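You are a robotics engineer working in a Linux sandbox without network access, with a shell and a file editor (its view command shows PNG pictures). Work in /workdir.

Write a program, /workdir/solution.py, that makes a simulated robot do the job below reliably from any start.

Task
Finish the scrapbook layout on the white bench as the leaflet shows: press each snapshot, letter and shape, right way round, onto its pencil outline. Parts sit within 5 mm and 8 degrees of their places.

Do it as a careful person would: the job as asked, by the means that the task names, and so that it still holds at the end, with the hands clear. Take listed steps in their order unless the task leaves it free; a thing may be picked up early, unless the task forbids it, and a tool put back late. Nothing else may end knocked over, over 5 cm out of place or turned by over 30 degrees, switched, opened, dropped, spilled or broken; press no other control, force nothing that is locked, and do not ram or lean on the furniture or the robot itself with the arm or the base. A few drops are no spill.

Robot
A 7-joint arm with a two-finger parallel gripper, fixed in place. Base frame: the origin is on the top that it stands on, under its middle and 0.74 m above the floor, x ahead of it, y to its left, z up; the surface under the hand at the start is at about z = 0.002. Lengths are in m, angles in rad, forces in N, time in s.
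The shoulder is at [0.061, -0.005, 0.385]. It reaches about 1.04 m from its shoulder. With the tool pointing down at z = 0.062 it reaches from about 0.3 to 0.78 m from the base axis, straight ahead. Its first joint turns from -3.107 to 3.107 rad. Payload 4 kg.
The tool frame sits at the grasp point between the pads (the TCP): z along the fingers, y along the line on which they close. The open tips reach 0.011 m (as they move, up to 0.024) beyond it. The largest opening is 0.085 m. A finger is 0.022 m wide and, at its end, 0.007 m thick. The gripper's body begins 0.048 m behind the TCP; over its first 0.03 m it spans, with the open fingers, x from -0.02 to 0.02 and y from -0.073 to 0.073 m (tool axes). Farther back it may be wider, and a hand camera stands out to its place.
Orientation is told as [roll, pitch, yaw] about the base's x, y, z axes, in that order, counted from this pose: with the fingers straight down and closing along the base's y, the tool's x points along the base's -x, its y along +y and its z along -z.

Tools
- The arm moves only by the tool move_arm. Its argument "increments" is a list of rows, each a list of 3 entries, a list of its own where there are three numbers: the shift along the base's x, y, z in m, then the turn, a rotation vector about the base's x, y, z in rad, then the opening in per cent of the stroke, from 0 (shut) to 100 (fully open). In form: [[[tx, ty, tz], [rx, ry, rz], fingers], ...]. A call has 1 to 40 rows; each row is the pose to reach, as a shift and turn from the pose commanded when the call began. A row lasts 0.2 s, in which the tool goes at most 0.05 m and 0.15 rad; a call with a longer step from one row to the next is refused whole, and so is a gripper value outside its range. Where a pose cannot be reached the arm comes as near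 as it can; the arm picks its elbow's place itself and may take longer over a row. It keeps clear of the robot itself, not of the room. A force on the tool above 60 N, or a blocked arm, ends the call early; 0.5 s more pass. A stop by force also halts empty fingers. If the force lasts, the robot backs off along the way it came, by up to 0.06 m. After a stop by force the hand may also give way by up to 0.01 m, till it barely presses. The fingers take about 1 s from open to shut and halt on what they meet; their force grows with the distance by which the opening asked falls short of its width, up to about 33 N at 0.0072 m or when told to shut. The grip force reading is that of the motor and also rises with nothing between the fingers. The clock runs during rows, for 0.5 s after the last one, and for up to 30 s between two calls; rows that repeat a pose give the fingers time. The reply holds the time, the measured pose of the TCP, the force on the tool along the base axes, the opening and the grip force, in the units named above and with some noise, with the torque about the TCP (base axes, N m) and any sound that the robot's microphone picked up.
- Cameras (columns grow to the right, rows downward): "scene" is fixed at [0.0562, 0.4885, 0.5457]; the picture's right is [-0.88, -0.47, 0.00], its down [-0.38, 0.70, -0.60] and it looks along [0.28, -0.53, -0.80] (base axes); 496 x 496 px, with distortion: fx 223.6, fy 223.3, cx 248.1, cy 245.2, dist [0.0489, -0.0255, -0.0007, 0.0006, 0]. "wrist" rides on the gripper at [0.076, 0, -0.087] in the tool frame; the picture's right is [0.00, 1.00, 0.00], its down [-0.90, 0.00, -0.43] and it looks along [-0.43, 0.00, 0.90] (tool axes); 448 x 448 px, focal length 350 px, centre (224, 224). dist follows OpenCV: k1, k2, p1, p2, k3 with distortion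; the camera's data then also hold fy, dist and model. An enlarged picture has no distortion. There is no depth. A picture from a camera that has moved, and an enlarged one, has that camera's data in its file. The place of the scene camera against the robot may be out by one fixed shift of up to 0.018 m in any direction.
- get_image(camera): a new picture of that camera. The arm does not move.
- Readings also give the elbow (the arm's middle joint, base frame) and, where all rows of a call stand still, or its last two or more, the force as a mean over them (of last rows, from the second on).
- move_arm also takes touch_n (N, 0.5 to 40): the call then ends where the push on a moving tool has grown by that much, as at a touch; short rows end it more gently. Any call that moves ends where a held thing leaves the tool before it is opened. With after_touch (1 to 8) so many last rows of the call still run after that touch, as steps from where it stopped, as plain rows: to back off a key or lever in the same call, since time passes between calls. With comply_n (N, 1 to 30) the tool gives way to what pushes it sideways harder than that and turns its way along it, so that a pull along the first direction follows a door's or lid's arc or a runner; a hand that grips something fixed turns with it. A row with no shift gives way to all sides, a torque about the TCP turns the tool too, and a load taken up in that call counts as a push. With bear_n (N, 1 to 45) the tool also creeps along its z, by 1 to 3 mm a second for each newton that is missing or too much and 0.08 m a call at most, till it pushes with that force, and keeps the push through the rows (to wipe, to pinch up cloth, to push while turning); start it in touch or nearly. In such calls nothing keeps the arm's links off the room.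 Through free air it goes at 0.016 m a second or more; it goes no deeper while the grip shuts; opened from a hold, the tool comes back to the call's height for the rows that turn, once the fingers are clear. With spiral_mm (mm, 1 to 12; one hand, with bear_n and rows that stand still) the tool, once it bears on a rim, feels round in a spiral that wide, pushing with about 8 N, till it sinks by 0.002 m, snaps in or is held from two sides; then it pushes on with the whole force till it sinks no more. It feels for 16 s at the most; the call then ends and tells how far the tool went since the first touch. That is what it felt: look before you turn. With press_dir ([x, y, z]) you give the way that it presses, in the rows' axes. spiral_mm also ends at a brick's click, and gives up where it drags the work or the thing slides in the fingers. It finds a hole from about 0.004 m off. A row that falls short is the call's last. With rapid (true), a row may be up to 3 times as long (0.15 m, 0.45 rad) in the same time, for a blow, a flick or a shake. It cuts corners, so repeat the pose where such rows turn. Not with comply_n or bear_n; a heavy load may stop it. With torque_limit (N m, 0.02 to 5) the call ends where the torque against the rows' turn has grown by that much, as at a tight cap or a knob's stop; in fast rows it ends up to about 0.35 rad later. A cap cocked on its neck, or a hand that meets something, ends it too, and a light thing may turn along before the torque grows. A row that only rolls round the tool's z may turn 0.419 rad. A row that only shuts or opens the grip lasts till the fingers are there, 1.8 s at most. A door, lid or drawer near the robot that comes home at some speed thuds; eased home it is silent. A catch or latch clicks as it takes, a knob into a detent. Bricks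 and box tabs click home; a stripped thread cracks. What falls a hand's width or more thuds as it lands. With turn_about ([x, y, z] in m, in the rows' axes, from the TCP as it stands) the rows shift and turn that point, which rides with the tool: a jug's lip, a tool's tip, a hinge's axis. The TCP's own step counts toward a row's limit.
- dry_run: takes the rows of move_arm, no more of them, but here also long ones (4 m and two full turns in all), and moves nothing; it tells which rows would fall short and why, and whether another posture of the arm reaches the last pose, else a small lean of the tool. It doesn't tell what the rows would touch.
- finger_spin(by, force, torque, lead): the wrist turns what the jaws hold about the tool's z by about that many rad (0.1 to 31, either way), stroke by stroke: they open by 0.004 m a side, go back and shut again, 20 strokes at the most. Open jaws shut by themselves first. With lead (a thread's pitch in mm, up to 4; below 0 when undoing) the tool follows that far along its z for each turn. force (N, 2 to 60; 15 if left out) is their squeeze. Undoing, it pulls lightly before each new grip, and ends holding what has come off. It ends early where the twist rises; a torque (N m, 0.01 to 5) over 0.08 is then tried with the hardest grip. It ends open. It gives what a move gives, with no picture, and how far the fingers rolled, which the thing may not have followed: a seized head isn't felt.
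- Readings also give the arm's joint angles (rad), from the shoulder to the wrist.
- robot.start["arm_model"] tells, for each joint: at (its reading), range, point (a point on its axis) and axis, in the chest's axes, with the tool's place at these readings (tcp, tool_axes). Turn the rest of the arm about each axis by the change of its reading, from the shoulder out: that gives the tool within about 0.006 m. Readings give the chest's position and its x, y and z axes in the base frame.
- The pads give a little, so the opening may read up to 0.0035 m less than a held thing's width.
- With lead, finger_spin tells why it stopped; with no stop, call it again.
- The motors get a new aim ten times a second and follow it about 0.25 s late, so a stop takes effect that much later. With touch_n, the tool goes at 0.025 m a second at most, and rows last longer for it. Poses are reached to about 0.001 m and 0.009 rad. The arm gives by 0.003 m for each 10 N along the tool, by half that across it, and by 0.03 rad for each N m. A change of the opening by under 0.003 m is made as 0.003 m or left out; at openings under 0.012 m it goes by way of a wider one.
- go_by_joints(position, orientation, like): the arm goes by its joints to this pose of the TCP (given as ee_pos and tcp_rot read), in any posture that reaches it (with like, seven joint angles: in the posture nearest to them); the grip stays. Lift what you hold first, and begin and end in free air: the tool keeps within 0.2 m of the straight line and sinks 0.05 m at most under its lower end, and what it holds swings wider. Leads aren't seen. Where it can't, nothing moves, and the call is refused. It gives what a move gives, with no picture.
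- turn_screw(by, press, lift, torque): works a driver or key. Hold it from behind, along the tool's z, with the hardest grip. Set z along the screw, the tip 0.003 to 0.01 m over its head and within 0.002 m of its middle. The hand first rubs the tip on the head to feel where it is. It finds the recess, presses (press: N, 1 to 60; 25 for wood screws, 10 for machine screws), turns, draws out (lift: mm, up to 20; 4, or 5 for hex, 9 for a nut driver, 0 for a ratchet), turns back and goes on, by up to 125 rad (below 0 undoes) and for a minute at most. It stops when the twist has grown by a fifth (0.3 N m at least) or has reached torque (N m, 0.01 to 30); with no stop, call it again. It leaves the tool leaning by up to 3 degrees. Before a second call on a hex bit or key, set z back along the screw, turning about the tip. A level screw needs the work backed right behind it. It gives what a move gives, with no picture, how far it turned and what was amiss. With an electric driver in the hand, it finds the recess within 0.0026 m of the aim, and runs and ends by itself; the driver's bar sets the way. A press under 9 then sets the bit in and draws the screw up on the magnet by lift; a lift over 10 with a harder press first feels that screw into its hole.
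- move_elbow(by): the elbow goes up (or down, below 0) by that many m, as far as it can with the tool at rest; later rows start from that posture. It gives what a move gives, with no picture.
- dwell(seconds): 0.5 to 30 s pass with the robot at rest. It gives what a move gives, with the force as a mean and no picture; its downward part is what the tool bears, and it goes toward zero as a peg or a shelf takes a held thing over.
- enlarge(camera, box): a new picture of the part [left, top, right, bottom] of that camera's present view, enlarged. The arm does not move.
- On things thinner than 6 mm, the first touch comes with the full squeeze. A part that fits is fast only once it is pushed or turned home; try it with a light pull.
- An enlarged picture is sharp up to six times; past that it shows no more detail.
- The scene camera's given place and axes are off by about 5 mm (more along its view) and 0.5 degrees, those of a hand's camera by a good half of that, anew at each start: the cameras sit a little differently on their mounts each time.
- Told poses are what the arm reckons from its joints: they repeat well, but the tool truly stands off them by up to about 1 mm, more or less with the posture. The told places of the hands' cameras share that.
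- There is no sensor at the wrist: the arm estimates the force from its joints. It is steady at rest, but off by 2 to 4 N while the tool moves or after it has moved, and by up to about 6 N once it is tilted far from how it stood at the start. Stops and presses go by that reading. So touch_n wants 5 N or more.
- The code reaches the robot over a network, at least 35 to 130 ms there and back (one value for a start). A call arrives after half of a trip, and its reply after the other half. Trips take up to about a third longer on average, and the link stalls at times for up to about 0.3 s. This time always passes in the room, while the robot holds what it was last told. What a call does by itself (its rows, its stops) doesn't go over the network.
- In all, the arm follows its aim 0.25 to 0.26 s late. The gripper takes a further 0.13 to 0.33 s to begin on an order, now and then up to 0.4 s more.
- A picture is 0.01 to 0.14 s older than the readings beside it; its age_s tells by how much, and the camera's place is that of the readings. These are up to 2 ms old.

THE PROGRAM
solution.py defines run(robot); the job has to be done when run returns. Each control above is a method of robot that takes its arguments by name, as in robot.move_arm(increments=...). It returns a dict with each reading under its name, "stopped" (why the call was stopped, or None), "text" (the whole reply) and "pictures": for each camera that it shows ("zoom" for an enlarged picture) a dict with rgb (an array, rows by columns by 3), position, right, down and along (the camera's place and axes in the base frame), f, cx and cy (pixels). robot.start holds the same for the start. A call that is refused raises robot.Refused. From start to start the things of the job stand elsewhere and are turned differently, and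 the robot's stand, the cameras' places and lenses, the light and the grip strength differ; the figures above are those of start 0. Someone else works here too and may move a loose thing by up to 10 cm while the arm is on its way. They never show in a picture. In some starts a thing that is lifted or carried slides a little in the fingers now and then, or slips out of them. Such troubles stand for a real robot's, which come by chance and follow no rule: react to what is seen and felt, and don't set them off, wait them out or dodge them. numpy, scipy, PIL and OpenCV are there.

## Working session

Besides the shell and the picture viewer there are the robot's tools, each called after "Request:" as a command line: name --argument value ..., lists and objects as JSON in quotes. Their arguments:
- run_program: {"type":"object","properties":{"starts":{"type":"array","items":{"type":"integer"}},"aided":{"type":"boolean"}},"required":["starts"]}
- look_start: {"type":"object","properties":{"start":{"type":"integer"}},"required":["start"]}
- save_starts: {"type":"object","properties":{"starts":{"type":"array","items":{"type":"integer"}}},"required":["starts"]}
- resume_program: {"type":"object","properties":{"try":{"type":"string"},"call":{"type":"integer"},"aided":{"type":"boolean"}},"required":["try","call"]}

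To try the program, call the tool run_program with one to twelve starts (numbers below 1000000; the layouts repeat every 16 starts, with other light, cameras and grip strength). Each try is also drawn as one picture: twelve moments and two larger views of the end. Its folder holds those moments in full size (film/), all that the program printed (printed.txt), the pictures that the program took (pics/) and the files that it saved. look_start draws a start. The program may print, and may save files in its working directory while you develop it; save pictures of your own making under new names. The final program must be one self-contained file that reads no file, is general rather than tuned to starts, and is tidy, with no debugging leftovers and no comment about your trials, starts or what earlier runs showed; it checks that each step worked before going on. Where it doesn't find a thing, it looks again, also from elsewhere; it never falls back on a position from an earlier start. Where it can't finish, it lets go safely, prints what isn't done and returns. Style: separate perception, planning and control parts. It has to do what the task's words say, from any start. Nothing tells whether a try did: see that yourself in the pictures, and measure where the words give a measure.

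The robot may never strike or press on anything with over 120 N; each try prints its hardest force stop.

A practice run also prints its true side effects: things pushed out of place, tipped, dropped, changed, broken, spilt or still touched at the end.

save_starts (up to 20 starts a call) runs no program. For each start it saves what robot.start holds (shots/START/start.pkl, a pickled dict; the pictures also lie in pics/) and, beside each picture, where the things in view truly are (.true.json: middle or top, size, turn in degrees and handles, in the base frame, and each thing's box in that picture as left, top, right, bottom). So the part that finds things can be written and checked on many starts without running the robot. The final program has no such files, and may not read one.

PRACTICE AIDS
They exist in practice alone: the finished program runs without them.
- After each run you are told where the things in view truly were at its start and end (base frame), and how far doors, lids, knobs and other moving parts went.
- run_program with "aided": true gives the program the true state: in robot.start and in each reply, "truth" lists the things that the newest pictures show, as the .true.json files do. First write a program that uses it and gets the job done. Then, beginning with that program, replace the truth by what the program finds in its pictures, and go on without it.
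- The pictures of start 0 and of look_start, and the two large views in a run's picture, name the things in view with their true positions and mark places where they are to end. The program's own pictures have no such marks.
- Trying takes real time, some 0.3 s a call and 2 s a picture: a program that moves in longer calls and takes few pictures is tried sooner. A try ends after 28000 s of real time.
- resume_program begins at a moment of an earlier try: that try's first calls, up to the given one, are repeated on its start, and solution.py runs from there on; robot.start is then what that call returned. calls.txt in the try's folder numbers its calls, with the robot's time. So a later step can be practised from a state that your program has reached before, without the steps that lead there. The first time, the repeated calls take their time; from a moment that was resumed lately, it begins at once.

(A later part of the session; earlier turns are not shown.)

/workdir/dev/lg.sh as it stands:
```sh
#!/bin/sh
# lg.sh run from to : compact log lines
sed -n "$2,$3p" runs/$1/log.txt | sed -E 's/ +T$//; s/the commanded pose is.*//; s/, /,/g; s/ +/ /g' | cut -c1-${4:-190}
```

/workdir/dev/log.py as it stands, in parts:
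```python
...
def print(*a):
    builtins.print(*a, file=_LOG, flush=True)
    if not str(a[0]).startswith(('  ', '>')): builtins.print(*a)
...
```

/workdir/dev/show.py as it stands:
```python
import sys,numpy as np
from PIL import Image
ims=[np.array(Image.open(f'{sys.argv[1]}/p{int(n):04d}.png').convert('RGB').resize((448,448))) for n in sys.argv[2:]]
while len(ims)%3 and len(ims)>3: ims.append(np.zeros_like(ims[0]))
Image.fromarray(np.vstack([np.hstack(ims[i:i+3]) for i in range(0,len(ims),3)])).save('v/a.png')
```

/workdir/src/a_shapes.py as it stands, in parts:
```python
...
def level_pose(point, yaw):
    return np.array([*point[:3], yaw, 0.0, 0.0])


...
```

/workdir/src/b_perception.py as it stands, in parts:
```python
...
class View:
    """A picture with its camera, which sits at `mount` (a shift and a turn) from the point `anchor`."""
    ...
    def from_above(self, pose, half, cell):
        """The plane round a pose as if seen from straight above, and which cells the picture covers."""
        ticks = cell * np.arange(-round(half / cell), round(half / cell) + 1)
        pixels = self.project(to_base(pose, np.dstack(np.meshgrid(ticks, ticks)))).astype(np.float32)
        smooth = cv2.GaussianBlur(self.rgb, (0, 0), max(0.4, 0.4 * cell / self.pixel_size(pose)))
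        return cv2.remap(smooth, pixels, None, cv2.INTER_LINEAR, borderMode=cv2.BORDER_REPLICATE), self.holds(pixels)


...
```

```bash
cd /workdir && grep -n -E "^(>|DROP|While|Giving|Not)" runs/020_start10/log.txt | head -60; grep -n "met something" runs/020_start10/log.txt | head
```

```text
1:> find_sheet
30:> survey 
105:> lay green snapshot
106:> approach green snapshot 
111:> grasp green snapshot grip 0 twist -7.85 lean 0.0 tip -2.2
116:> carry green snapshot grip 0 twist -7.85 lean 0.0 tip -2.2 
120:DROP green snapshot 8 [277.  -3.]
125:> survey  
154:While laying the green snapshot: dropped for the test
155:> let_go
157:> lay green snapshot
158:> approach green snapshot 
162:> grasp green snapshot grip 0 twist -7.85 lean 0.0 tip -8.4
167:> carry green snapshot grip 0 twist -7.85 lean 0.0 tip -8.4 
179:> press green snapshot
192:> lay pink snapshot
193:> approach pink snapshot 
198:> grasp pink snapshot grip 0 twist -7.85 lean -0.2 tip -2.3
203:> carry pink snapshot grip 0 twist -7.85 lean -0.2 tip -2.3 
207:DROP pink snapshot 7 [188. -29.]
212:> survey  
236:While laying the pink snapshot: dropped for the test
237:> let_go
239:> lay pink snapshot
240:> push pink snapshot
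248:> survey  
261:> approach pink snapshot 
266:> grasp pink snapshot grip 0 twist -7.85 lean -0.3 tip 0.4
273:> survey  
614:While laying the pink snapshot: the fingers met something beside it
615:> let_go
617:> lay pink snapshot
618:> approach pink snapshot 
623:> grasp pink snapshot grip 0 twist -7.85 lean -0.3 tip 0.4
630:> survey  
968:While laying the pink snapshot: the fingers met something beside it
969:> let_go
971:> lay pink snapshot
972:> approach pink snapshot 
977:> grasp pink snapshot grip 0 twist -7.85 lean -0.3 tip 0.4
985:> survey  
1324:While laying the pink snapshot: the fingers met something beside it
1325:> let_go
1327:> lay pink snapshot
1328:> approach pink snapshot 
1333:> grasp pink snapshot grip 0 twist -7.85 lean -0.3 tip 0.4
1340:> survey  
1682:While laying the pink snapshot: the fingers met something beside it
1683:> let_go
1685:> lay pink snapshot
1686:> approach pink snapshot 
1691:> grasp pink snapshot grip 0 twist -7.85 lean -0.3 tip 0.4
1698:> survey  
2041:While laying the pink snapshot: the fingers met something beside it
2042:> let_go
2044:> lay pink snapshot
2045:> approach pink snapshot 
2050:> grasp pink snapshot grip 0 twist -7.85 lean -0.3 tip 0.4
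2057:> survey  
2401:While laying the pink snapshot: the fingers met something beside it
614:While laying the pink snapshot: the fingers met something beside it
968:While laying the pink snapshot: the fingers met something beside it
1324:While laying the pink snapshot: the fingers met something beside it
1682:While laying the pink snapshot: the fingers met something beside it
2041:While laying the pink snapshot: the fingers met something beside it
2401:While laying the pink snapshot: the fingers met something beside it
2766:While laying the pink snapshot: the fingers met something beside it
```

```bash
cd /workdir && ls shots/0 shots/0/pics; python3 - <<'E'
import json,glob
f=glob.glob('/workdir/shots/0/pics/*scene*.true.json')[0]
t=json.load(open(f))
t=t if isinstance(t,list) else t['things']
for x in t: print(x['name'],x['centre'],x.get('size'),x['yaw'],x['foot_top_z'])
E
```

```text
shots/0:
pics
start.pkl

shots/0/pics:
000_scene.json
000_scene.png
000_scene.true.json
000_wrist.json
000_wrist.png
000_wrist.true.json
foam sticker c [0.318, 0.411, 0.014] [0.033, 0.04, 0.007] -90.0 [0.011, 0.018]
foam sticker r [0.396, 0.477, 0.014] [0.033, 0.04, 0.007] -90.0 [0.011, 0.018]
foam sticker o [0.24, 0.345, 0.014] [0.033, 0.04, 0.007] -90.0 [0.011, 0.018]
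foam sticker p [0.318, 0.477, 0.014] [0.031, 0.04, 0.007] -90.0 [0.011, 0.018]
foam sticker f [0.24, 0.477, 0.014] [0.029, 0.04, 0.007] -90.0 [0.011, 0.018]
foam sticker u [0.396, 0.411, 0.014] [0.033, 0.04, 0.007] -90.0 [0.011, 0.018]
foam sticker n [0.318, 0.345, 0.014] [0.033, 0.04, 0.007] -90.0 [0.011, 0.018]
teal framed snapshot [0.39, -0.162, 0.014] [0.056, 0.082, 0.006] -90.0 [0.011, 0.017]
pink framed snapshot [0.27, -0.115, 0.014] [0.056, 0.082, 0.006] -90.0 [0.011, 0.017]
green framed snapshot [0.27, -0.21, 0.014] [0.056, 0.082, 0.006] -90.0 [0.011, 0.017]
red foam heart [0.237, 0.411, 0.014] [0.044, 0.031, 0.006] -90.0 [0.011, 0.018]
blue foam flower [0.396, 0.345, 0.015] [0.04, 0.044, 0.008] -90.0 [0.011, 0.019]
scrapbook layout leaflet [0.586, 0.114, 0.133] [0.42, 0.193, 0.265] -89.0 [0.0, 0.265]
pencil marked layout sheet [0.31, 0.12, 0.004] [0.305, 0.305, 0.001] -90.0 [0.003, 0.004]
```

```bash
cd /workdir && dev/lg.sh 020_start10 236 280 200; ls runs/020_start10 | grep png | sed -n 30,75p | tr '\n' ' '
```

```text
While laying the pink snapshot: dropped for the test
> let_go
 #158 t247.4 n3 [0.3169,0.0986,0.2866] [-0.001,0.1,-2.002] F [-0.2,-3.2,0.5] w 0.0847 0.1 q [0.24,0.05,-0.03,2.26,-0.11,0.78,0.94] el 0.8
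> lay pink snapshot
> push pink snapshot
 #159 t251.6 J0.16 [0.33,-0.0182,0.0689] [0.0,0.204,-1.576] F [0.3,-2.8,-0.1] w 0.0847 0.0 q [-0.5,0.8,-0.27,2.4,0.06,0.02,1.81] el 0.68
 #160 t253.1 n2 [0.3299,-0.0194,0.0596] [-0.002,0.194,-1.576] F [-1.4,-2.7,0.3] w 0.0 13.6 q [-0.48,0.83,-0.25,2.4,0.06,-0.01,1.8] el 0.67
 #161 t254.3 n3 [0.3299,-0.0194,0.0596] [-0.002,0.194,-1.576] F [-1.3,-2.7,0.3] w 0.0 31.2 q [-0.48,0.83,-0.25,2.4,0.06,-0.01,1.8] el 0.67
 #162 t257.1 n11T [0.3303,-0.0197,0.0298] [-0.002,0.194,-1.576] F [-1.7,-2.6,0.2] w 0.0 31.5 q [-0.45,0.93,-0.22,2.39,0.08,-0.1,1.8] el 0.64
 #163 t259.8 n10T [0.3013,-0.0197,0.0296] [-0.002,0.194,-1.576] F [1.2,-2.4,-1.6] w 0.0 31.4 q [-0.47,0.95,-0.2,2.47,0.1,-0.2,1.82] el 0.63
 #164 t260.8 n2 [0.3032,-0.0193,0.0298] [-0.002,0.194,-1.576] F [0.2,-2.6,-1.5] w 0.0 31.1 q [-0.47,0.95,-0.2,2.47,0.1,-0.2,1.81] el 0.63
 #165 t262.2 n4 [0.3031,-0.0193,0.055] [-0.002,0.192,-1.576] F [0.0,-2.0,-2.7] w 0.0 31.4 q [-0.49,0.85,-0.23,2.48,0.1,-0.12,1.79] el 0.66
> survey 
 #166 t263.4 n3 [0.3031,-0.0188,0.0682] [-0.002,0.192,-1.576] F [-0.5,-2.1,-2.0] w 0.0 31.1 q [-0.5,0.8,-0.24,2.48,0.1,-0.07,1.78] el 0.68
 #167 t267.1 J0.06 [0.247,-0.0511,0.2877] [-0.002,0.298,-1.998] F [0.4,-2.1,-1.2] w 0.0 30.7 q [-0.8,-0.05,-0.06,2.4,-0.36,0.92,2.12] el 0.81
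 #168 t268.3 n2 [0.2477,-0.0511,0.2885] [0.0,0.303,-2.004] F [0.2,-1.8,-0.7] w 0.0487 0.1 q [-0.8,-0.05,-0.05,2.4,-0.37,0.92,2.13] el 0.81
 #169 pic get_image
 #170 pic enlarge
 sight6 pink snapshot [ 0.2547 -0.0173 0.0103 4.7047 -0.005 -0.0143] like 0.88 share 1.00 dguess [-0.4 -0.1 -3.6 -0.1] err [-0.3 -0.3 1.3 -0.4] tilt 0
 #171 t274.7 J0.04 [0.2959,0.072,0.2687] [-0.004,-0.195,-1.996] F [-0.9,-2.6,-0.2] w 0.0852 0.1 q [0.41,0.18,-0.04,2.2,0.16,0.92,0.59] el 0.8
 #172 t275.7 n2 [0.2964,0.0732,0.2685] [0.004,-0.206,-2.005] F [-0.7,-2.2,-0.2] w 0.0852 0.0 q [0.42,0.18,-0.04,2.2,0.17,0.93,0.56] el 0.8
 #173 pic get_image
 #174 pic enlarge
 sight6 pink snapshot [ 0.2546 -0.0167 0.0099 4.7063 -0.0047 -0.0038] like 0.88 share 1.00 dguess [-0.1 0.6 -0.3 0.1] err [-0.4 0.3 0.9 -0.3] tilt 0
 triang pink snapshot [ 0.2546 -0.0172 0.0091 4.7042 -0.0093 0.0022] tiltdeg 0.5 err [-0.4 -0.2 0.1 -0.5] tilt 0
> approach pink snapshot 
 #175 t279.3 J0.01 [0.2515,-0.0172,0.0784] [-0.002,-0.302,3.131] F [1.5,-2.2,0.1] w 0.0852 0.1 q [-0.06,0.77,0.01,2.4,0.04,0.28,0.02] el 0.69
 #176 t280.3 n2 [0.252,-0.017,0.0782] [-0.002,-0.302,3.133] F [1.4,-2.3,0.4] w 0.0684 0.1 q [-0.06,0.77,0.01,2.4,0.04,0.28,0.02] el 0.69
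 #177 pic get_image
 sight3 pink snapshot [ 0.254 -0.0171 0.0089 4.7047 0. 0. ] like 0.87 share 0.92 dguess [-0.6 0.2 0. 0. ] err [-1. -0.1 -0.1 -0.4] tilt 0
> grasp pink snapshot grip 0 twist -7.85 lean -0.3 tip 0.4
 #179 t282.4 n4 [0.2356,-0.017,0.0409] [0.004,-0.297,3.14] F [-0.2,-2.7,1.0] w 0.0684 0.1 q [-0.05,0.9,0.02,2.44,0.04,0.09,0.02] el 0.64
 #180 t284.4 n6T [0.2356,-0.0174,0.03] [0.007,-0.295,3.14] F [0.5,-2.2,2.0] w 0.0684 0.4 q [-0.04,0.94,0.03,2.44,0.04,0.05,0.02] el 0.63 stopped in row 6: the force on the tool changed by as much as w
 #181 t285.6 n3 [0.2358,-0.0174,0.0305] [-0.005,-0.297,3.134] F [0.3,-2.1,1.4] w 0.0684 0.6 q [-0.07,0.94,0.02,2.44,0.04,0.06,0.02] el 0.63
 #182 t287.0 n4 [0.2359,-0.0167,0.0551] [-0.007,-0.296,3.135] F [0.7,-2.2,-3.1] w 0.0684 0.0 q [-0.07,0.85,0.01,2.45,0.04,0.14,0.03] el 0.66
 #183 t288.2 n3 [0.2358,-0.0166,0.0549] [-0.002,-0.302,3.133] F [1.2,-1.4,-1.8] w 0.0019 1.1 q [-0.06,0.85,0.02,2.44,0.04,0.14,0.02] el 0.66
 #184 t290.3 n3 [0.2357,-0.0166,0.0549] [-0.002,-0.302,3.133] F [1.2,-1.5,-1.8] w 0.0427 0.1 q [-0.06,0.86,0.02,2.44,0.04,0.14,0.02] el 0.66
> survey 
 #185 t291.5 n3 [0.236,-0.0167,0.0691] [-0.002,-0.302,3.133] F [-1.2,-0.8,-1.9] w 0.0427 0.0 q [-0.06,0.8,0.01,2.45,0.04,0.19,0.02] el 0.68
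 #186 t296.9 J0.04 [0.2301,-0.0252,0.2906] [0.0,0.199,-2.197] F [0.9,-3.4,-0.2] w 0.0427 0.1 q [-0.48,-0.21,0.03,2.48,-0.25,0.86,1.62] el 0.8
 #187 t298.4 n2 [0.2302,-0.0252,0.2904] [-0.002,0.199,-2.205] F [1.0,-2.9,-0.3] w 0.0847 0.0 q [-0.48,-0.21,0.03,2.48,-0.25,0.86,1.61] el 0.8
 #188 pic get_image
 #189 pic enlarge
 sight6 green snapshot [0.309 0.0826 0.0111 4.6927 0.0074 0.0078] like 0.94 share 1.00 dguess [ 0.9 0. -2.8 0.1] err [-0. -0.4 1.1 -0.1] tilt 0
 #190 pic enlarge
p0055.png p0056.png p0057.png p0060.png p0061.png p0062.png p0063.png p0066.png p0082.png p0083.png p0086.png p0087.png p0090.png p0091.png p0092.png p0095.png p0096.png p0097.png p0100.png p0108.png p0114.png p0125.png p0128.png p0144.png p0145.png p0148.png p0149.png p0152.png p0153.png p0156.png p0157.png p0169.png p0170.png p0173.png p0174.png p0177.png p0188.png p0189.png p0190.png p0191.png p0192.png p0193.png p0194.png p0195.png p0196.png p0197.png 
```

```bash
cd /workdir && python3 dev/show.py runs/020_start10 144 169 170 173 174 177
```

```text
(no output)
```

View /workdir/v/a.png

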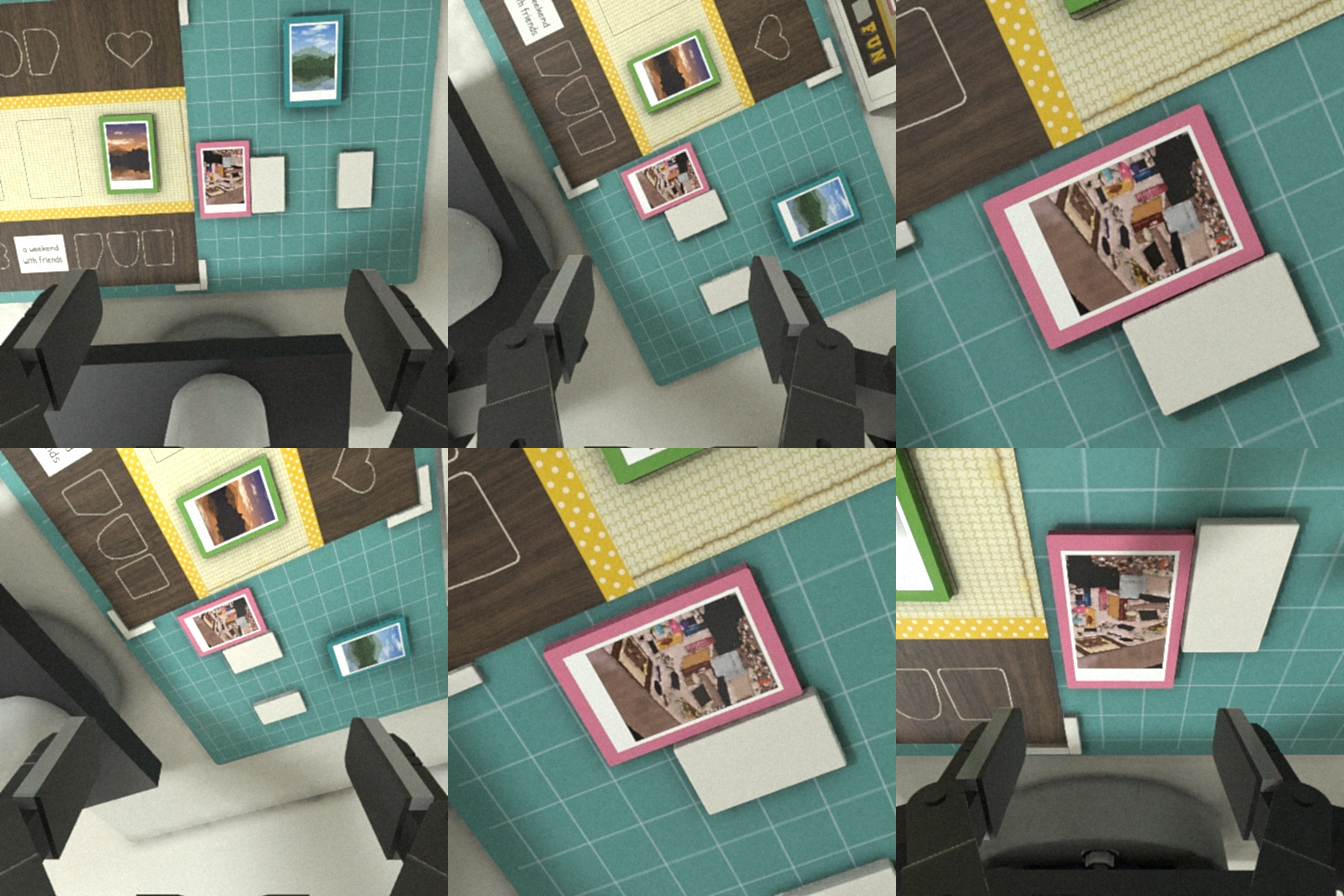

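```bash
cd /workdir && cat > dev/t11.py <<'E'
import sys,pickle,numpy as np,cv2,re
sys.path.insert(0,'/workdir')
ns={}
exec(''.join(open(f'/workdir/src/{f}').read() for f in ('a_shapes.py','b_perception.py')),ns)
globals().update(ns)
run=sys.argv[1]
store={s[0]:s for s in pickle.load(open(f'runs/{run}/store.pkl','rb'))}
mount=np.array(eval(re.findall(r'mount (\[.*?\])',open(f'runs/{run}/log.txt').read())[-1]))
def view(n):
    _,name,pics,last=store[n]; p=dict(list(pics.values())[0]); p['rgb']=cv2.imread(f'runs/{run}/p{n:04d}.png')[...,::-1]
    return View(p,last['ee_pos'],mount)
out=[]
for a in sys.argv[2:]:
    n,x,y=a.split(','); v=view(int(n))
    plan,_=v.from_above(level_pose([float(x),float(y),0.011],-np.pi/2),0.11,0.0004)
    plan=plan[::-1].astype(np.uint8).copy()
    white=((plan.min(-1)>150)&(np.ptp(plan,axis=-1)<40)).astype(np.uint8)
    white=cv2.morphologyEx(white,cv2.MORPH_OPEN,np.ones((9,9)))
    for c in cv2.findContours(white,cv2.RETR_EXTERNAL,cv2.CHAIN_APPROX_SIMPLE)[0]:
        if cv2.contourArea(c)>400:
            (cx,cy),(w,h),an=cv2.minAreaRect(c); print(n,np.round([(cx-275)*.4,(275-cy)*.4,w*.4,h*.4,an],1))
    out.append(plan)
cv2.imwrite('v/a.png',np.hstack(out)[...,::-1])
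E
python3 dev/t11.py 020_start10 144,0.27,-0.11 170,0.27,-0.065 177,0.27,-0.065; grep -n "pic get_image" runs/016_start1/log.txt | tail -12; grep -n "^> " runs/016_start1/log.txt | tail -12
```

```text
144 [-89.8 -22.8   9.6  40.4  90. ]
144 [48.8 -0.4 60.  36.8 90. ]
144 [-45.6  -0.4  60.   36.   90. ]
144 [-87.2  26.6   9.2   9.6  90. ]
144 [ 2.8 90.2 10.8 47.2 90. ]
170 [-82.2 -96.7   8.9  31.9  22.8]
170 [-48.  -45.8  45.6   8.4  -0. ]
170 [-0.4  0.  59.2 35.2 90. ]
170 [-91.4  96.6  26.8  37.2  90. ]
177 [-77.2 -92.4  27.2   7.2  90. ]
177 [-48.  -44.4   8.8  44.8  90. ]
177 [-0.6 -0.4 35.6 59.2 -0. ]
677:  #484 pic get_image
690:  #494 pic get_image
696:  #497 pic get_image
706:  #505 pic get_image
713:  #511 pic get_image
720:  #516 pic get_image
725:  #520 pic get_image
733:  #525 pic get_image
743:  #533 pic get_image
750:  #539 pic get_image
765:  #551 pic get_image
770:  #554 pic get_image
698:> grasp heart grip 0 twist -7.85 lean 0.0 tip -2.4
703:> carry heart grip 0 twist -7.85 lean 0.0 tip -2.4 
717:> survey  
729:> approach heart 
735:> grasp heart grip 0 twist -7.85 lean 0.1 tip 0.4
740:> carry heart grip 0 twist -7.85 lean 0.1 tip 0.4 
752:> press heart
753:> touch heart
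767:> review 
795:> survey  
796:> withdraw
797:> let_go
```

```bash
cd /workdir && grep -n -E "pic get_image|^> survey|DROP" runs/020_start6/log.txt | grep -A4 -E "DROP (heart|flower)" | head -30
```

```text
1131:DROP flower 26 [-112.  -75.]
1135:> survey  
1139:  #817 pic get_image
1144:  #821 pic get_image
1155:  #826 pic get_image
--
1202:DROP heart 9 [-187.  -19.]
1207:> survey  
1211:  #870 pic get_image
1216:  #874 pic get_image
1227:  #879 pic get_image
```

```bash
cd /workdir && python3 dev/t11.py 020_start6 870,0.32,0.40 874,0.32,0.40
```

```text
870 [ 54.8 -79.8  24.4  20.8  90. ]
870 [-11.2 -80.   24.8  20.8  90. ]
870 [-77.  -79.8  25.2  20.4  90. ]
870 [54.8 -2.2 24.4 20.8 90. ]
870 [-11.2  -2.   24.8  20.8  90. ]
870 [-77.   -2.   20.4  24.8   0. ]
870 [54.8 75.8 24.4 20.8 90. ]
870 [-11.4  75.8  25.2  20.4  90. ]
870 [-77.   75.8  25.2  20.4  90. ]
874 [ 54.6 -80.   24.   19.6  90. ]
874 [-11.4 -80.   24.   20.4  90. ]
874 [-77.2 -80.   24.   20.   90. ]
874 [54.6 -2.2 23.6 19.6 90. ]
874 [-77.2  -2.4  24.   20.   90. ]
874 [-11.6  -2.2  24.4  20.   90. ]
874 [54.4 75.8 23.6 19.2 90. ]
874 [-11.8  75.6  24.   20.4  90. ]
874 [-77.2  75.2  24.8  20.   90. ]
```

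View /workdir/v/a.png

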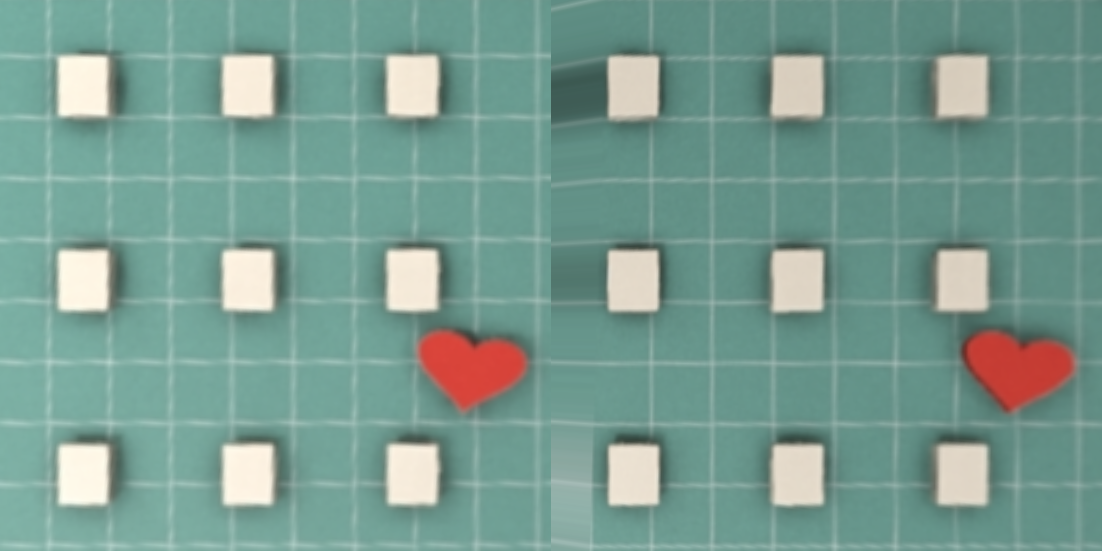

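```bash
cd /workdir && grep -n -E "^(DROP|While|Giving|Not|All)" runs/020_start13/log.txt | head -40; grep -n -E "^(DROP|While|Giving|Not|All)" runs/019_start0/log.txt | head -30; grep -n -E "^(While|Giving|Not|All)" runs/019_start10/log.txt | head -30
```

```text
117:DROP green snapshot 27 [120.  -4.]
135:While laying the green snapshot: dropped for the test
209:DROP pink snapshot 15 [125. -19.]
232:While laying the pink snapshot: dropped for the test
317:DROP teal snapshot 28 [-51.   8.]
338:While laying the teal snapshot: dropped for the test
428:DROP letter P 27 [-43.  93.]
446:While laying the letter P: dropped for the test
500:DROP letter O 10 [-166.  -18.]
528:While laying the letter O: dropped for the test
582:DROP letter R 12 [-256.   93.]
621:While laying the letter R: dropped for the test
704:DROP letter C 22 [-163.   77.]
811:While laying the letter C: the letter C is not to be seen
902:While laying the letter C: the letter C is not to be seen
992:While laying the letter C: the letter C is not to be seen
1082:While laying the letter C: the letter C is not to be seen
1170:While laying the letter C: the letter C is not to be seen
1260:While laying the letter C: the letter C is not to be seen
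1350:While laying the letter C: the letter C is not to be seen
1440:While laying the letter C: the letter C is not to be seen
1443:Giving up: laying the letter C failed
1449:Not done: letter C, letter N, letter U, letter F, flower, heart
114:DROP green snapshot 20 [183.   3.]
141:While laying the green snapshot: dropped for the test
194:DROP pink snapshot 24 [55. -8.]
213:While laying the pink snapshot: dropped for the test
299:DROP teal snapshot 28 [-51.   8.]
318:While laying the teal snapshot: dropped for the test
416:DROP letter P 16 [-178.   57.]
442:While laying the letter P: dropped for the test
496:DROP letter O 8 [-179.  -29.]
511:While laying the letter O: dropped for the test
565:DROP letter R 26 [-121.  103.]
581:While laying the letter R: dropped for the test
635:DROP letter C 11 [-230.   40.]
666:While laying the letter C: dropped for the test
762:DROP letter N 13 [-97. -39.]
781:While laying the letter N: dropped for the test
899:DROP letter U 12 [-164.   15.]
925:While laying the letter U: dropped for the test
966:While laying the letter U: stopped in row 4: the held thing left the tool; the commanded pose is now the measured one
1008:While laying the letter U: stopped in row 1: the held thing left the tool; the commanded pose is now the measured one
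1065:DROP letter F 3 [-339.  -74.]
1089:While laying the letter F: the arm fell short of its pose
1168:DROP flower 14 [-167.    2.]
1194:While laying the flower: dropped for the test
1235:While laying the flower: stopped in row 4: the held thing left the tool; the commanded pose is now the measured one
1289:DROP heart 10 [-174.  -14.]
1428:While laying the heart: the heart is not to be seen
1550:While laying the heart: the heart is not to be seen
1672:While laying the heart: the heart is not to be seen
1794:While laying the heart: the heart is not to be seen
24:While finding the sheet: the pictures of the sheet disagree
45:While finding the sheet: the pictures of the sheet disagree
63:While finding the sheet: the pictures of the sheet disagree
81:While finding the sheet: the pictures of the sheet disagree
99:While finding the sheet: the pictures of the sheet disagree
117:While finding the sheet: the pictures of the sheet disagree
135:While finding the sheet: the pictures of the sheet disagree
153:While finding the sheet: the pictures of the sheet disagree
156:Giving up: finding the sheet failed
162:Not done: green snapshot, pink snapshot, teal snapshot, letter P, letter O, letter R, letter C, letter N, letter U, letter F, flower, heart
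```

```bash
cd /workdir && dev/lg.sh 020_start13 688 722 150; ls runs/020_start13/*.png | sed 's/.*\/p//; s/.png//' | awk '$1>495 && $1<540' | tr '\n' ' '; tail -3 runs/020_start13/calls.txt
```

```text
 sight3 letter R [0.4178 0.1897 0.011 4.6991 0. 0. ] like 0.98 share 0.95 dguess [-0.1 0.5 0. -0.1] err [-0.2 -0.3 -0. 0.2] tilt 0
> lay letter C
> approach letter C 
 #490 t778.6 J0.03 [0.3183,0.4102,0.0852] [0.004,-0.004,-1.569] F [-0.4,-0.6,0.4] w 0.0521 0.2 q [1.0,0.86,-0.02,1.72,0.03,0.56,0.54] el 0.66
 #491 t779.6 n2 [0.3182,0.4103,0.0865] [-0.003,0.003,-1.571] F [-0.2,0.0,0.5] w 0.0521 0.1 q [0.99,0.85,-0.03,1.72,0.03,0.56,0.55] el 0.66
 #492 pic get_image
 sight3 letter C [ 0.3181 0.4114 0.017 4.7179 0.0238 -0.0012] like 0.98 share 0.77 dguess [-0.3 0.6 0. 0.1] err [ 0.1 0.4 -1. 0.3] tilt 0
> grasp letter C grip 90 twist -6.28 lean 0.0 tip -2.0
 #494 t781.3 n3 [0.3178,0.4107,0.0469] [-0.003,0.003,-1.562] F [0.1,-0.1,0.0] w 0.0521 0.0 q [0.99,0.94,-0.03,1.72,0.04,0.48,0.55] el 0.64
 #495 t783.1 n6T [0.3176,0.4109,0.0305] [-0.003,0.003,-1.562] F [-0.1,0.4,1.8] w 0.0521 0.0 q [0.99,0.97,-0.03,1.72,0.04,0.45,0.55] el 0.62
 #496 t784.9 n3 [0.3184,0.4108,0.0311] [-0.003,0.003,-1.562] F [-0.5,0.0,2.2] w 0.0359 3.6 q [0.99,0.97,-0.03,1.72,0.04,0.45,0.55] el 0.62
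 #497 t786.2 n3 [0.3184,0.4108,0.0311] [-0.003,0.003,-1.562] F [-0.5,0.1,2.0] w 0.0359 3.9 q [0.99,0.97,-0.03,1.72,0.04,0.45,0.55] el 0.62
> carry letter C grip 90 twist -6.28 lean 0.0 tip -2.0 
 #498 t787.6 n4 [0.3183,0.4109,0.0534] [-0.003,0.005,-1.562] F [-0.9,-0.2,0.4] w 0.0359 3.9 q [0.98,0.92,-0.03,1.72,0.04,0.49,0.54] el 0.64
 #499 t789.8 n7 [0.387,0.2823,0.0525] [0.004,0.0,-1.569] F [-0.5,0.2,0.5] w 0.0359 3.6 q [0.67,0.87,-0.06,1.91,0.13,0.36,0.74] el 0.66
 #500 t791.1 n3 [0.3874,0.2824,0.0529] [0.004,0.0,-1.569] F [0.0,0.1,1.1] w 0.044 0.1 q [0.67,0.87,-0.06,1.91,0.13,0.36,0.74] el 0.66
DROP letter C 22 [-163. 77.]
 #501 t792.3 n3 [0.3874,0.2824,0.0529] [0.004,0.0,-1.569] F [-0.3,0.2,0.8] w 0.0435 0.1 q [0.67,0.87,-0.06,1.91,0.13,0.36,0.74] el 0.66
 #502 t793.5 n3 [0.3848,0.2833,0.055] [-0.009,0.0,-1.567] F [-6.0,-0.4,6.2] w 0.0051 26.2 q [0.66,0.87,-0.07,1.91,0.13,0.38,0.75] el 0.66
 #503 t794.8 n3 [0.3859,0.2832,0.055] [-0.005,0.0,-1.567] F [-3.8,-0.7,5.8] w 0.0049 42.4 q [0.66,0.87,-0.07,1.91,0.13,0.37,0.75] el 0.66
 #504 t796.0 n3 [0.3865,0.2833,0.0552] [-0.002,0.002,-1.569] F [-3.0,-0.6,5.5] w 0.0049 42.0 q [0.67,0.87,-0.06,1.91,0.13,0.37,0.74] el 0.66
 #505 t798.4 n3 [0.3871,0.2826,0.0531] [0.002,0.0,-1.569] F [-1.1,-0.8,1.0] w 0.0429 0.1 q [0.67,0.87,-0.06,1.91,0.13,0.36,0.74] el 0.66
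> survey 
 #506 t799.7 n3 [0.3873,0.2827,0.0661] [0.002,0.001,-1.569] F [-1.0,0.1,-0.9] w 0.0429 0.0 q [0.66,0.84,-0.07,1.91,0.13,0.39,0.74] el 0.67
 #507 t802.3 J0.03 [0.386,0.2456,0.288] [0.002,0.296,-1.597] F [-0.5,-0.2,-0.2] w 0.0429 0.0 q [0.41,0.29,-0.04,1.99,-0.37,0.76,1.35] el 0.79
 #508 t803.9 n2 [0.3866,0.2446,0.2883] [-0.002,0.307,-1.606] F [-0.6,0.5,0.2] w 0.0853 0.1 q [0.4,0.29,-0.04,2.0,-0.39,0.76,1.36] el 0.79
 #509 pic get_image
 #510 pic enlarge
 sight6 letter C [ 0.4186 0.1505 0.0114 4.7009 0.0697 -0.0406] like 0.81 share 0.80 dguess [ 0.6 -0.1 -2.6 -1. ] err [ -7.4 -79.5 -278.6 -85.7] tilt 9
 sight6 letter P [0.4147 0.156 0.0334 7.4063 0.0398 0.4083] like 0.39 share 0.27 dguess [ -3.9 5.5 22. 155. ] err [ -3.3 45. 22.4 155.3] tilt 0
 sight6 letter O [ 0.4187 0.1498 0.0108 4.6972 -0.0169 -0.0243] like 0.99 share 1.00 dguess [ 0. -0.8 -0.6 -0.2] err [ 0.7 -0.2 -0.2 1.1] tilt 0
 #511 pic enlarge
 sight6 letter C [ 0.3965 0.4041 0.0372 4.8277 -0.3834 0.1038] like 0.67 share 0.51 dguess [-1.1 -7.1 23.2 6.3] err [ -29.5 175.1 -252.8 -78.4] tilt 8
 #512 pic enlarge
 sight6 letter C [0.4152 0.1832 0.0448 3.657 0.2447 0.0452] like 0.48 share 0.23 dguess [ -1.4 10.7 30.9 -60.8] err [ -10.8 -45.8 -245.2 -145.5] tilt 
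0509 0510 0511 0512 0515 0516 0519 0520 0521 0522 0525 0526 0529 0530 0531 0534 0535 0536 0537 982 1472.1 s move_arm
983 1477.7 s go_by_joints
984 1478.8 s move_arm
```

```bash
cd /workdir && python3 dev/show.py runs/020_start13 492 509 515; dev/lg.sh 019_start0 1275 1297 150;  ls runs/020_start13/film | head -20
```

```text
> approach heart 
 #904 t1403.6 J0.03 [0.2449,0.411,0.0864] [0.002,-0.004,3.142] F [0.1,-0.3,-0.2] w 0.0521 0.1 q [1.15,0.81,0.01,1.85,-0.02,0.49,-1.12] el 0.67
 #905 t1405.1 n2 [0.2448,0.4108,0.0864] [-0.002,0.005,3.142] F [1.5,-0.6,1.0] w 0.0559 0.1 q [1.16,0.81,0.02,1.86,-0.02,0.48,-1.13] el 0.67
 #906 pic get_image
 sight3 heart [ 0.2373 0.4107 0.0179 4.7111 -0.0007 0.0053] like 0.95 share 0.95 dguess [-0.6 -0.4 0. 0.1] err [ 0.3 -0.3 -0.1 -0.1] tilt 0
> grasp heart grip 0 twist -7.85 lean 0.0 tip -2.0
 #908 t1406.8 n3 [0.2442,0.4109,0.0484] [-0.002,0.005,3.142] F [0.4,-1.5,1.4] w 0.0559 0.2 q [1.16,0.89,0.02,1.85,-0.03,0.39,-1.12] el 0.65
 #909 t1408.7 n6T [0.2442,0.4108,0.0314] [-0.002,0.005,3.142] F [-1.2,-1.3,1.9] w 0.0559 0.0 q [1.16,0.93,0.02,1.85,-0.03,0.36,-1.12] el 0.63
 #910 t1410.5 n3 [0.2442,0.4108,0.0316] [-0.002,0.005,3.133] F [0.5,1.3,2.4] w 0.0405 3.5 q [1.16,0.93,0.02,1.85,-0.04,0.36,-1.13] el 0.63
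 #911 t1411.8 n3 [0.2442,0.4107,0.0315] [-0.002,0.005,3.133] F [0.5,0.1,2.7] w 0.0408 3.3 q [1.16,0.93,0.02,1.85,-0.04,0.36,-1.13] el 0.63
> carry heart grip 0 twist -7.85 lean 0.0 tip -2.0 
 #912 t1413.2 n4 [0.2447,0.4108,0.053] [-0.002,0.005,3.133] F [1.0,0.1,0.4] w 0.0408 3.7 q [1.16,0.88,0.02,1.85,-0.04,0.4,-1.13] el 0.65
 #913 t1415.3 n7 [0.2971,0.2939,0.0531] [0.0,-0.003,3.133] F [0.5,-0.2,0.5] w 0.0408 3.3 q [0.88,0.83,-0.01,2.09,0.04,0.22,-0.93] el 0.67
 #914 t1416.9 n3 [0.297,0.2936,0.0531] [0.002,-0.002,3.133] F [1.0,-0.7,1.7] w 0.0491 0.7 q [0.88,0.83,-0.01,2.09,0.04,0.22,-0.93] el 0.67
DROP heart 10 [-174. -14.]
 #915 t1418.2 n3 [0.297,0.2937,0.0529] [0.002,-0.002,3.135] F [1.0,-0.3,1.2] w 0.0491 0.3 q [0.88,0.83,-0.01,2.09,0.04,0.22,-0.93] el 0.67
> survey 
 #916 t1419.4 n3 [0.2969,0.2937,0.067] [0.002,-0.002,3.133] F [0.0,1.2,-0.7] w 0.0491 0.0 q [0.88,0.79,-0.01,2.1,0.03,0.26,-0.93] el 0.68
 #917 t1422.0 J0.01 [0.2599,0.2962,0.2889] [-0.002,0.3,3.084] F [-1.1,1.0,1.5] w 0.0491 0.1 q [1.23,0.21,0.01,2.1,0.41,0.78,-1.56] el 0.8
 #918 t1423.5 n2 [0.2607,0.295,0.2871] [-0.002,0.3,3.084] F [-0.8,1.0,0.5] w 0.0853 0.1 q [1.23,0.21,0.02,2.1,0.41,0.78,-1.56] el 0.8
 #919 pic get_image
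 #920 pic enlarge
 sight6 heart [ 0.2443 0.3468 0.0123 2.9101 0.0109 -0.3175] like 0.59 share 0.38 dguess [ 1.8 0.2 -1.8 -103.2] err [ -18.7 89.8 -271.7 -19.3] tilt 86
00_0s.png
01_42s.png
02_106s.png
03_161s.png
04_224s.png
05_360s.png
06_505s.png
07_780s.png
08_913s.png
09_1069s.png
10_1322s.png
11_1479s.png
```

View /workdir/v/a.png

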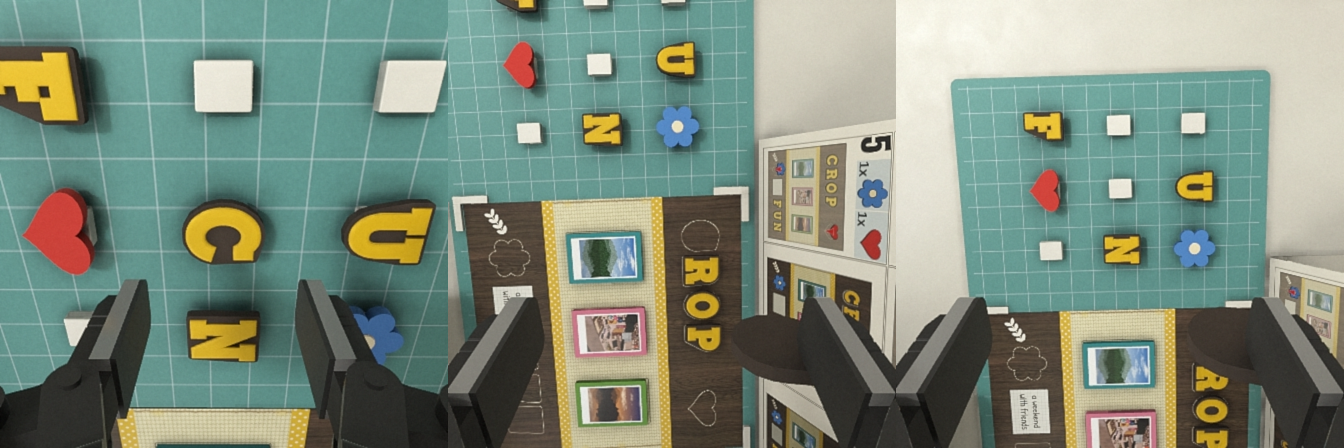

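```bash
cd /workdir && for r in 012 013 014; do echo == $r; ls runs/${r}_start1 | tr '\n' ' '; head -c 2500 runs/${r}_start1/printed.txt; done; ls dev
```

```text
== 012
calls.txt film film.png printed.txt solution.py direct 242.1 w40.5 f17.5 243.3 w40.5 f17.5 244.5 w40.5 f17.6 | 246.1 w52.5 f0.0
direct 247.7 w37.2 f5.7 248.9 w37.2 f4.8 250.0 w37.2 f4.9 | 251.8 w52.5 f0.2
direct 253.8 w37.2 f5.1 255.1 w37.2 f3.9 256.2 w37.2 f4.3 | 257.8 w52.8 f0.0
direct 259.6 w36.3 f5.2 260.8 w36.3 f5.1 262.0 w36.3 f4.7 | 263.6 w51.9 f0.3
twostep 265.1 w42.0 f0.0 266.7 w36.3 f4.3 267.9 w36.3 f4.5 | 269.5 w51.9 f0.1
twostep 271.1 w42.0 f0.0 272.8 w36.3 f4.2 274.0 w36.3 f4.7 | 275.6 w51.9 f0.0
twostep 277.2 w42.0 f0.2 278.8 w36.3 f4.6 280.0 w36.3 f4.0 | 281.6 w51.9 f0.1
deeper 283.2 w36.3 f4.4 284.7 w33.6 f8.9 286.1 w31.5 f15.7 287.3 w31.5 f15.9 | 289.1 w52.8 f0.0
deeper 290.9 w36.3 f4.7 292.5 w33.6 f9.3 294.1 w31.5 f16.1 295.3 w31.5 f15.9 | 296.9 w51.6 f0.1
deeper 298.6 w36.0 f4.4 300.2 w33.6 f9.4 301.8 w31.5 f16.0 303.0 w31.5 f16.0 | 304.6 w52.5 f0.1
up 307.4 w36.9 f4.3 309.1 w33.6 f22.6 | 310.6 w52.8 f0.0
up 312.2 w36.9 f6.7 313.4 w36.9 f6.5 | 315.0 w51.9 f0.1
up 316.5 w36.9 f6.0 317.7 w36.9 f5.2 | 319.3 w52.5 f0.0
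up 322.3 w37.2 f5.0 323.4 w37.2 f5.9 | 325.0 w51.9 f0.1
up 326.9 w36.9 f6.3 328.1 w36.9 f6.9 | 329.7 w52.5 f0.0
up 331.5 w37.2 f5.5 332.6 w37.2 f5.6 | 334.4 w52.8 f0.0
up 337.2 w36.9 f6.1 338.4 w36.9 f5.9 | 340.2 w51.9 f0.0
up 341.8 w36.9 f5.8 342.9 w36.9 f5.5 | 344.7 w52.5 f0.0
up 346.5 w37.2 f5.4 347.7 w37.2 f4.6 | 349.3 w52.5 f0.0
up 352.3 w37.2 f4.7 353.4 w37.2 f4.4 | 355.2 w52.8 f0.1
up 357.4 w36.9 f5.9 358.6 w36.9 f5.5 | 360.2 w51.9 f0.0
up 361.9 w36.9 f5.5 363.1 w36.9 f5.2 | 364.7 w52.5 f0.0
== 013
calls.txt film film.png p0001.png p0002.png p0003.png p0004.png p0005.png p0006.png p0007.png p0008.png p0009.png pics printed.txt solution.py   pic 1 [([0.416, 0.159, 0.01], -90.0, 0)]
254.0 [0.4161, 0.1629, 0.0267] [1.1, 1.0, -1.0] w52.5 f0.1 
  pic 2 [([0.421, 0.16, 0.008], -93.0, 0)]
255.3 [0.4163, 0.1629, 0.0419] [0.9, -1.3, 1.3] w52.5 f0.0 
  pic 3 [([0.421, 0.16, 0.008], -93.0, 0)]
256.6 [0.4163, 0.1629, 0.082] [1.1, 0.0, 1.1] w52.5 f0.0 
  pic 4 [([0.421, 0.16, 0.008], -93.0, 0)]
258.7 [0.4163, 0.163, 0.0818] [1.1, 0.1, 1.3] w0.0 f35.5 
259.9 [0.4163, 0.163, 0.0818] [1.2, 0.0, 1.2] w0.0 f35.7 
  pic 5 [([0.421, 0.16, 0.008], -93.0, 0)]
262.1 [0.4163, 0.163, 0.0818] [1.1, 0.1, 1.2] w51.9 f0.0 
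  pic 6 [([0.421, 0.16, 0.008], -93.0, 0)]
264.9 [0.4164, 0.163, 0.0467] [2.7, -0.5, 1.9] w51.9 f0.0 
  pic 7 [([0.421, 0.16, 0.008], -93.0, 0)]
266.7 [0.4162, 0.1627, 0.0318] [2.2, 0.2, 1.1] w51.9 f0.0 
  pic 8 [([0.421, 0.16, 0.008], -93.0, 0)]
268.2 [0.4163, 0.1627, 0.0819] [2.6, -0.5, -0.4] w51.9 f0.1 
  pic 9 [([0.421, 0.16, 0.008], -93.0, 0)]
== 014
calls.txt film film.png p0001.png p0002.png p0003.png p0004.png p0005.png p0006.png pics printed.txt solution.py   pic 1 [([0.438, 0.165, 0.041], -91.0, 89)]
257.4 [0.3167, 0.163, 0.0817] [2.2, 0.1, 1.7] w52.5 f0.1 
259.6 [0.3166, 0.163, 0.0817] [1.0, 0.3, 2.2] w3.6 f38.5 
260.8 [0.3166, 0.163, 0.0817] [1.0, 0.4, 2.2] w3.6 f38.9 
  pic 2 [([0.321, 0.167, 0.037], -86.0, 102)]
262.9 [0.3166, 0.163, 0.0817] [0.9, 0.3, 2.2] w51.9 f0.0 
  pic 3 [([0.279, 0.187, 0.013], -146.0, 0)]
265.6 [0.3169, 0.163, 0.0469] [2.0, 1.5, 0.4] w51.9 f0.1 
  pic 4 [([0.279, 0.187, 0.013], -146.0, 0)]
267.0 [0.3168, 0.1633, 0.0375] [2.6, 0.4, 4.1] w51.9 f0.1 stopped in row 4: the force on the tool changed by as much as was asked; the commanded pose now lies on the row's line, as far along as the tool got
  pic 5 [([0.279, 0.187, 0.013], -146.0, 0)]
268.4 [0.3161, 0.163, 0.0875] [1.8, -0.3, -0.2] w51.9 f0.0 
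  pic 6 [([0.279, 0.187, 0.013], -146.0, 0)]
base.py
cal0.py
drop.py
e1.py
e2.py
e3.py
e4.py
end.py
glyphs.pkl
kin.py
lg.sh
log.py
m0.npy
model0.py
model1.py
outlines.pkl
rows.pkl
sheet.npy
show.py
t1.py
t10.py
t11.py
t2.py
t3.py
t4.py
t5.py
t6.py
t7.py
t8.py
t9.py
x1.py
x2.py
x3.py
x4.py
```

```bash
cd /workdir && grep -n -E "^(While|Giving|Not|All)" runs/011_start1/log.txt | head; python3 dev/t9.py runs/011_* runs/016_* runs/019_* runs/020_* 2>&1 | tail -20; cat dev/t9.py
```

```text
198:While laying the teal snapshot: stopped in row 11: the held thing left the tool; the commanded pose is now the measured one
431:While laying the letter P: the letter P is not to be seen
591:While laying the letter P: the letter P is not to be seen
751:While laying the letter P: the letter P is not to be seen
911:While laying the letter P: the letter P is not to be seen
1071:While laying the letter P: the letter P is not to be seen
1231:While laying the letter P: the letter P is not to be seen
1391:While laying the letter P: the letter P is not to be seen
1551:While laying the letter P: the letter P is not to be seen
1554:Giving up: laying the letter P failed
011_start1 letter P grip 90 twist -6.28 lean 0.0 tip  0.0405 17.8 ['0.89 [-0.1 0.1 0. 0.7]', '0.16 [ 10.2 -13.6 0. 17.1]']
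011_start3 letter P grip 90 twist -6.28 lean 0.0 tip  0.0405 11.1 ['0.91 [-0.5 -0.4 0. -1.4]', '0.98 [ 5.7 1.5 0. -8.5]']
import re, sys, glob
for run in sys.argv[1:]:
    L = open(f'{run}/log.txt').read().split('\n')
    for i, l in enumerate(L):
        if l.startswith('> carry') and 'snapshot' not in l:
            m = re.search(r' w (\S+) (\S+)', L[i-1])
            out = ''; sights = []
            for j in range(i+1, min(i+25, len(L))):
                if L[j].startswith('>'): break
                s = re.search(r'like (\S+) .*dguess (\[.*?\]) (err.*)?', L[j])
                if s: sights.append(s[1] + ' ' + re.sub(' +', ' ', s[2]))
            if m and (float(m[2]) > 8.5 or '-a' in run): print(run[5:], l[8:50], m[1], m[2], sights[:3])
```

```bash
cd /workdir && cp -r src old/src_020 && cat dev/x4.py | head -50; sed -n 498,503p runs/020_start13/calls.txt
```

```text
import numpy as np, cv2
from scipy.spatial.transform import Rotation
def run(robot):
    k = [0]; S = [np.array(robot.start['ee_pos'])]
    def go(w, d=(0,0,0), n=3, rot=(0,0,0), **kw):
        r = robot.move_arm(increments=[[[x*min(1,(i+1)/max(1,n-1)) for x in d],[x*min(1,(i+1)/max(1,n-1)) for x in rot],100*w/85] for i in range(n)], **kw)
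        print(f"{r['t']:.1f}", r['ee_pos'], r['ft_force'], f"w{r['gripper_width']*1e3:.1f} f{r['grasp_force']:.1f}", (r['stopped'] or '')[:60]); S[0] = np.array(r['ee_pos'])
    def pic():
        r = robot.get_image(camera='wrist'); k[0] += 1
        cv2.imwrite(f'p{k[0]:04d}.png', r['pictures']['wrist']['rgb'][..., ::-1])
        t = r['truth']; t = t if isinstance(t, list) else t['things']
        print('  pic', k[0], [(x['name'][-6:], x['centre'], x['yaw'], x['tilt']) for x in t if 'pink' in x['name'] or x['name'].endswith(' u')])
    def to(p, w=0, n=8, **kw): go(w, np.array(p) - S[0], n, **kw)
    go(0, (0,0,0.02)); to([0.232, 0.153, 0.05]); go(0, (0,0,-0.025), n=9, touch_n=5); go(0, (0,0,0.001)); pic()
    go(0, (0,-0.03,0), n=11, touch_n=8); pic()
    go(0, (0,0.004,0)); go(0, (0,0,0.025)); pic()
    to([0.302, 0.165, 0.055]); go(0, (0,0,-0.03), n=11, touch_n=5); go(0, (0,0,0.001)); pic()
    go(0, (0,-0.02,0), n=8, touch_n=8); pic()
    go(0, (0,0.004,0)); go(0, (0,0,0.025)); pic()
498 787.6 s move_arm
499 789.8 s move_arm
500 791.1 s move_arm
501 792.3 s move_arm
502 793.5 s move_arm
503 794.8 s move_arm
```

```bash
cd /workdir && cat > dev/x5.py <<'E'
import numpy as np, cv2
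def run(robot):
    k = [0]
    def go(w, d=(0,0,0), n=3, rot=(0,0,0), **kw):
        r = robot.move_arm(increments=[[[x*min(1,(i+1)/max(1,n-1)) for x in d],[x*min(1,(i+1)/max(1,n-1)) for x in rot],100*w/85] for i in range(n)], **kw)
        print(f"{r['t']:.1f}", r['ee_pos'], r['ft_force'], f"w{r['gripper_width']*1e3:.1f} f{r['grasp_force']:.1f}", (r['stopped'] or '')[:60]); return r
    def pic():
        r = robot.get_image(camera='wrist'); k[0] += 1
        cv2.imwrite(f'p{k[0]:04d}.png', r['pictures']['wrist']['rgb'][..., ::-1])
        t = r['truth']; t = t if isinstance(t, list) else t['things']
        print('  pic', k[0], [(x['name'][-6:], x['centre'], x['yaw'], x['tilt']) for x in t if x['name'].endswith(' c')])
    pic()
    go(44, (0,0,0.025)); pic()
    for i in range(3):
        go(0); r = go(0); pic()
        go(44); pic()
        if r['gripper_width'] < 0.002: break
E
cp dev/x5.py solution.py
```

```text
(no output)
```

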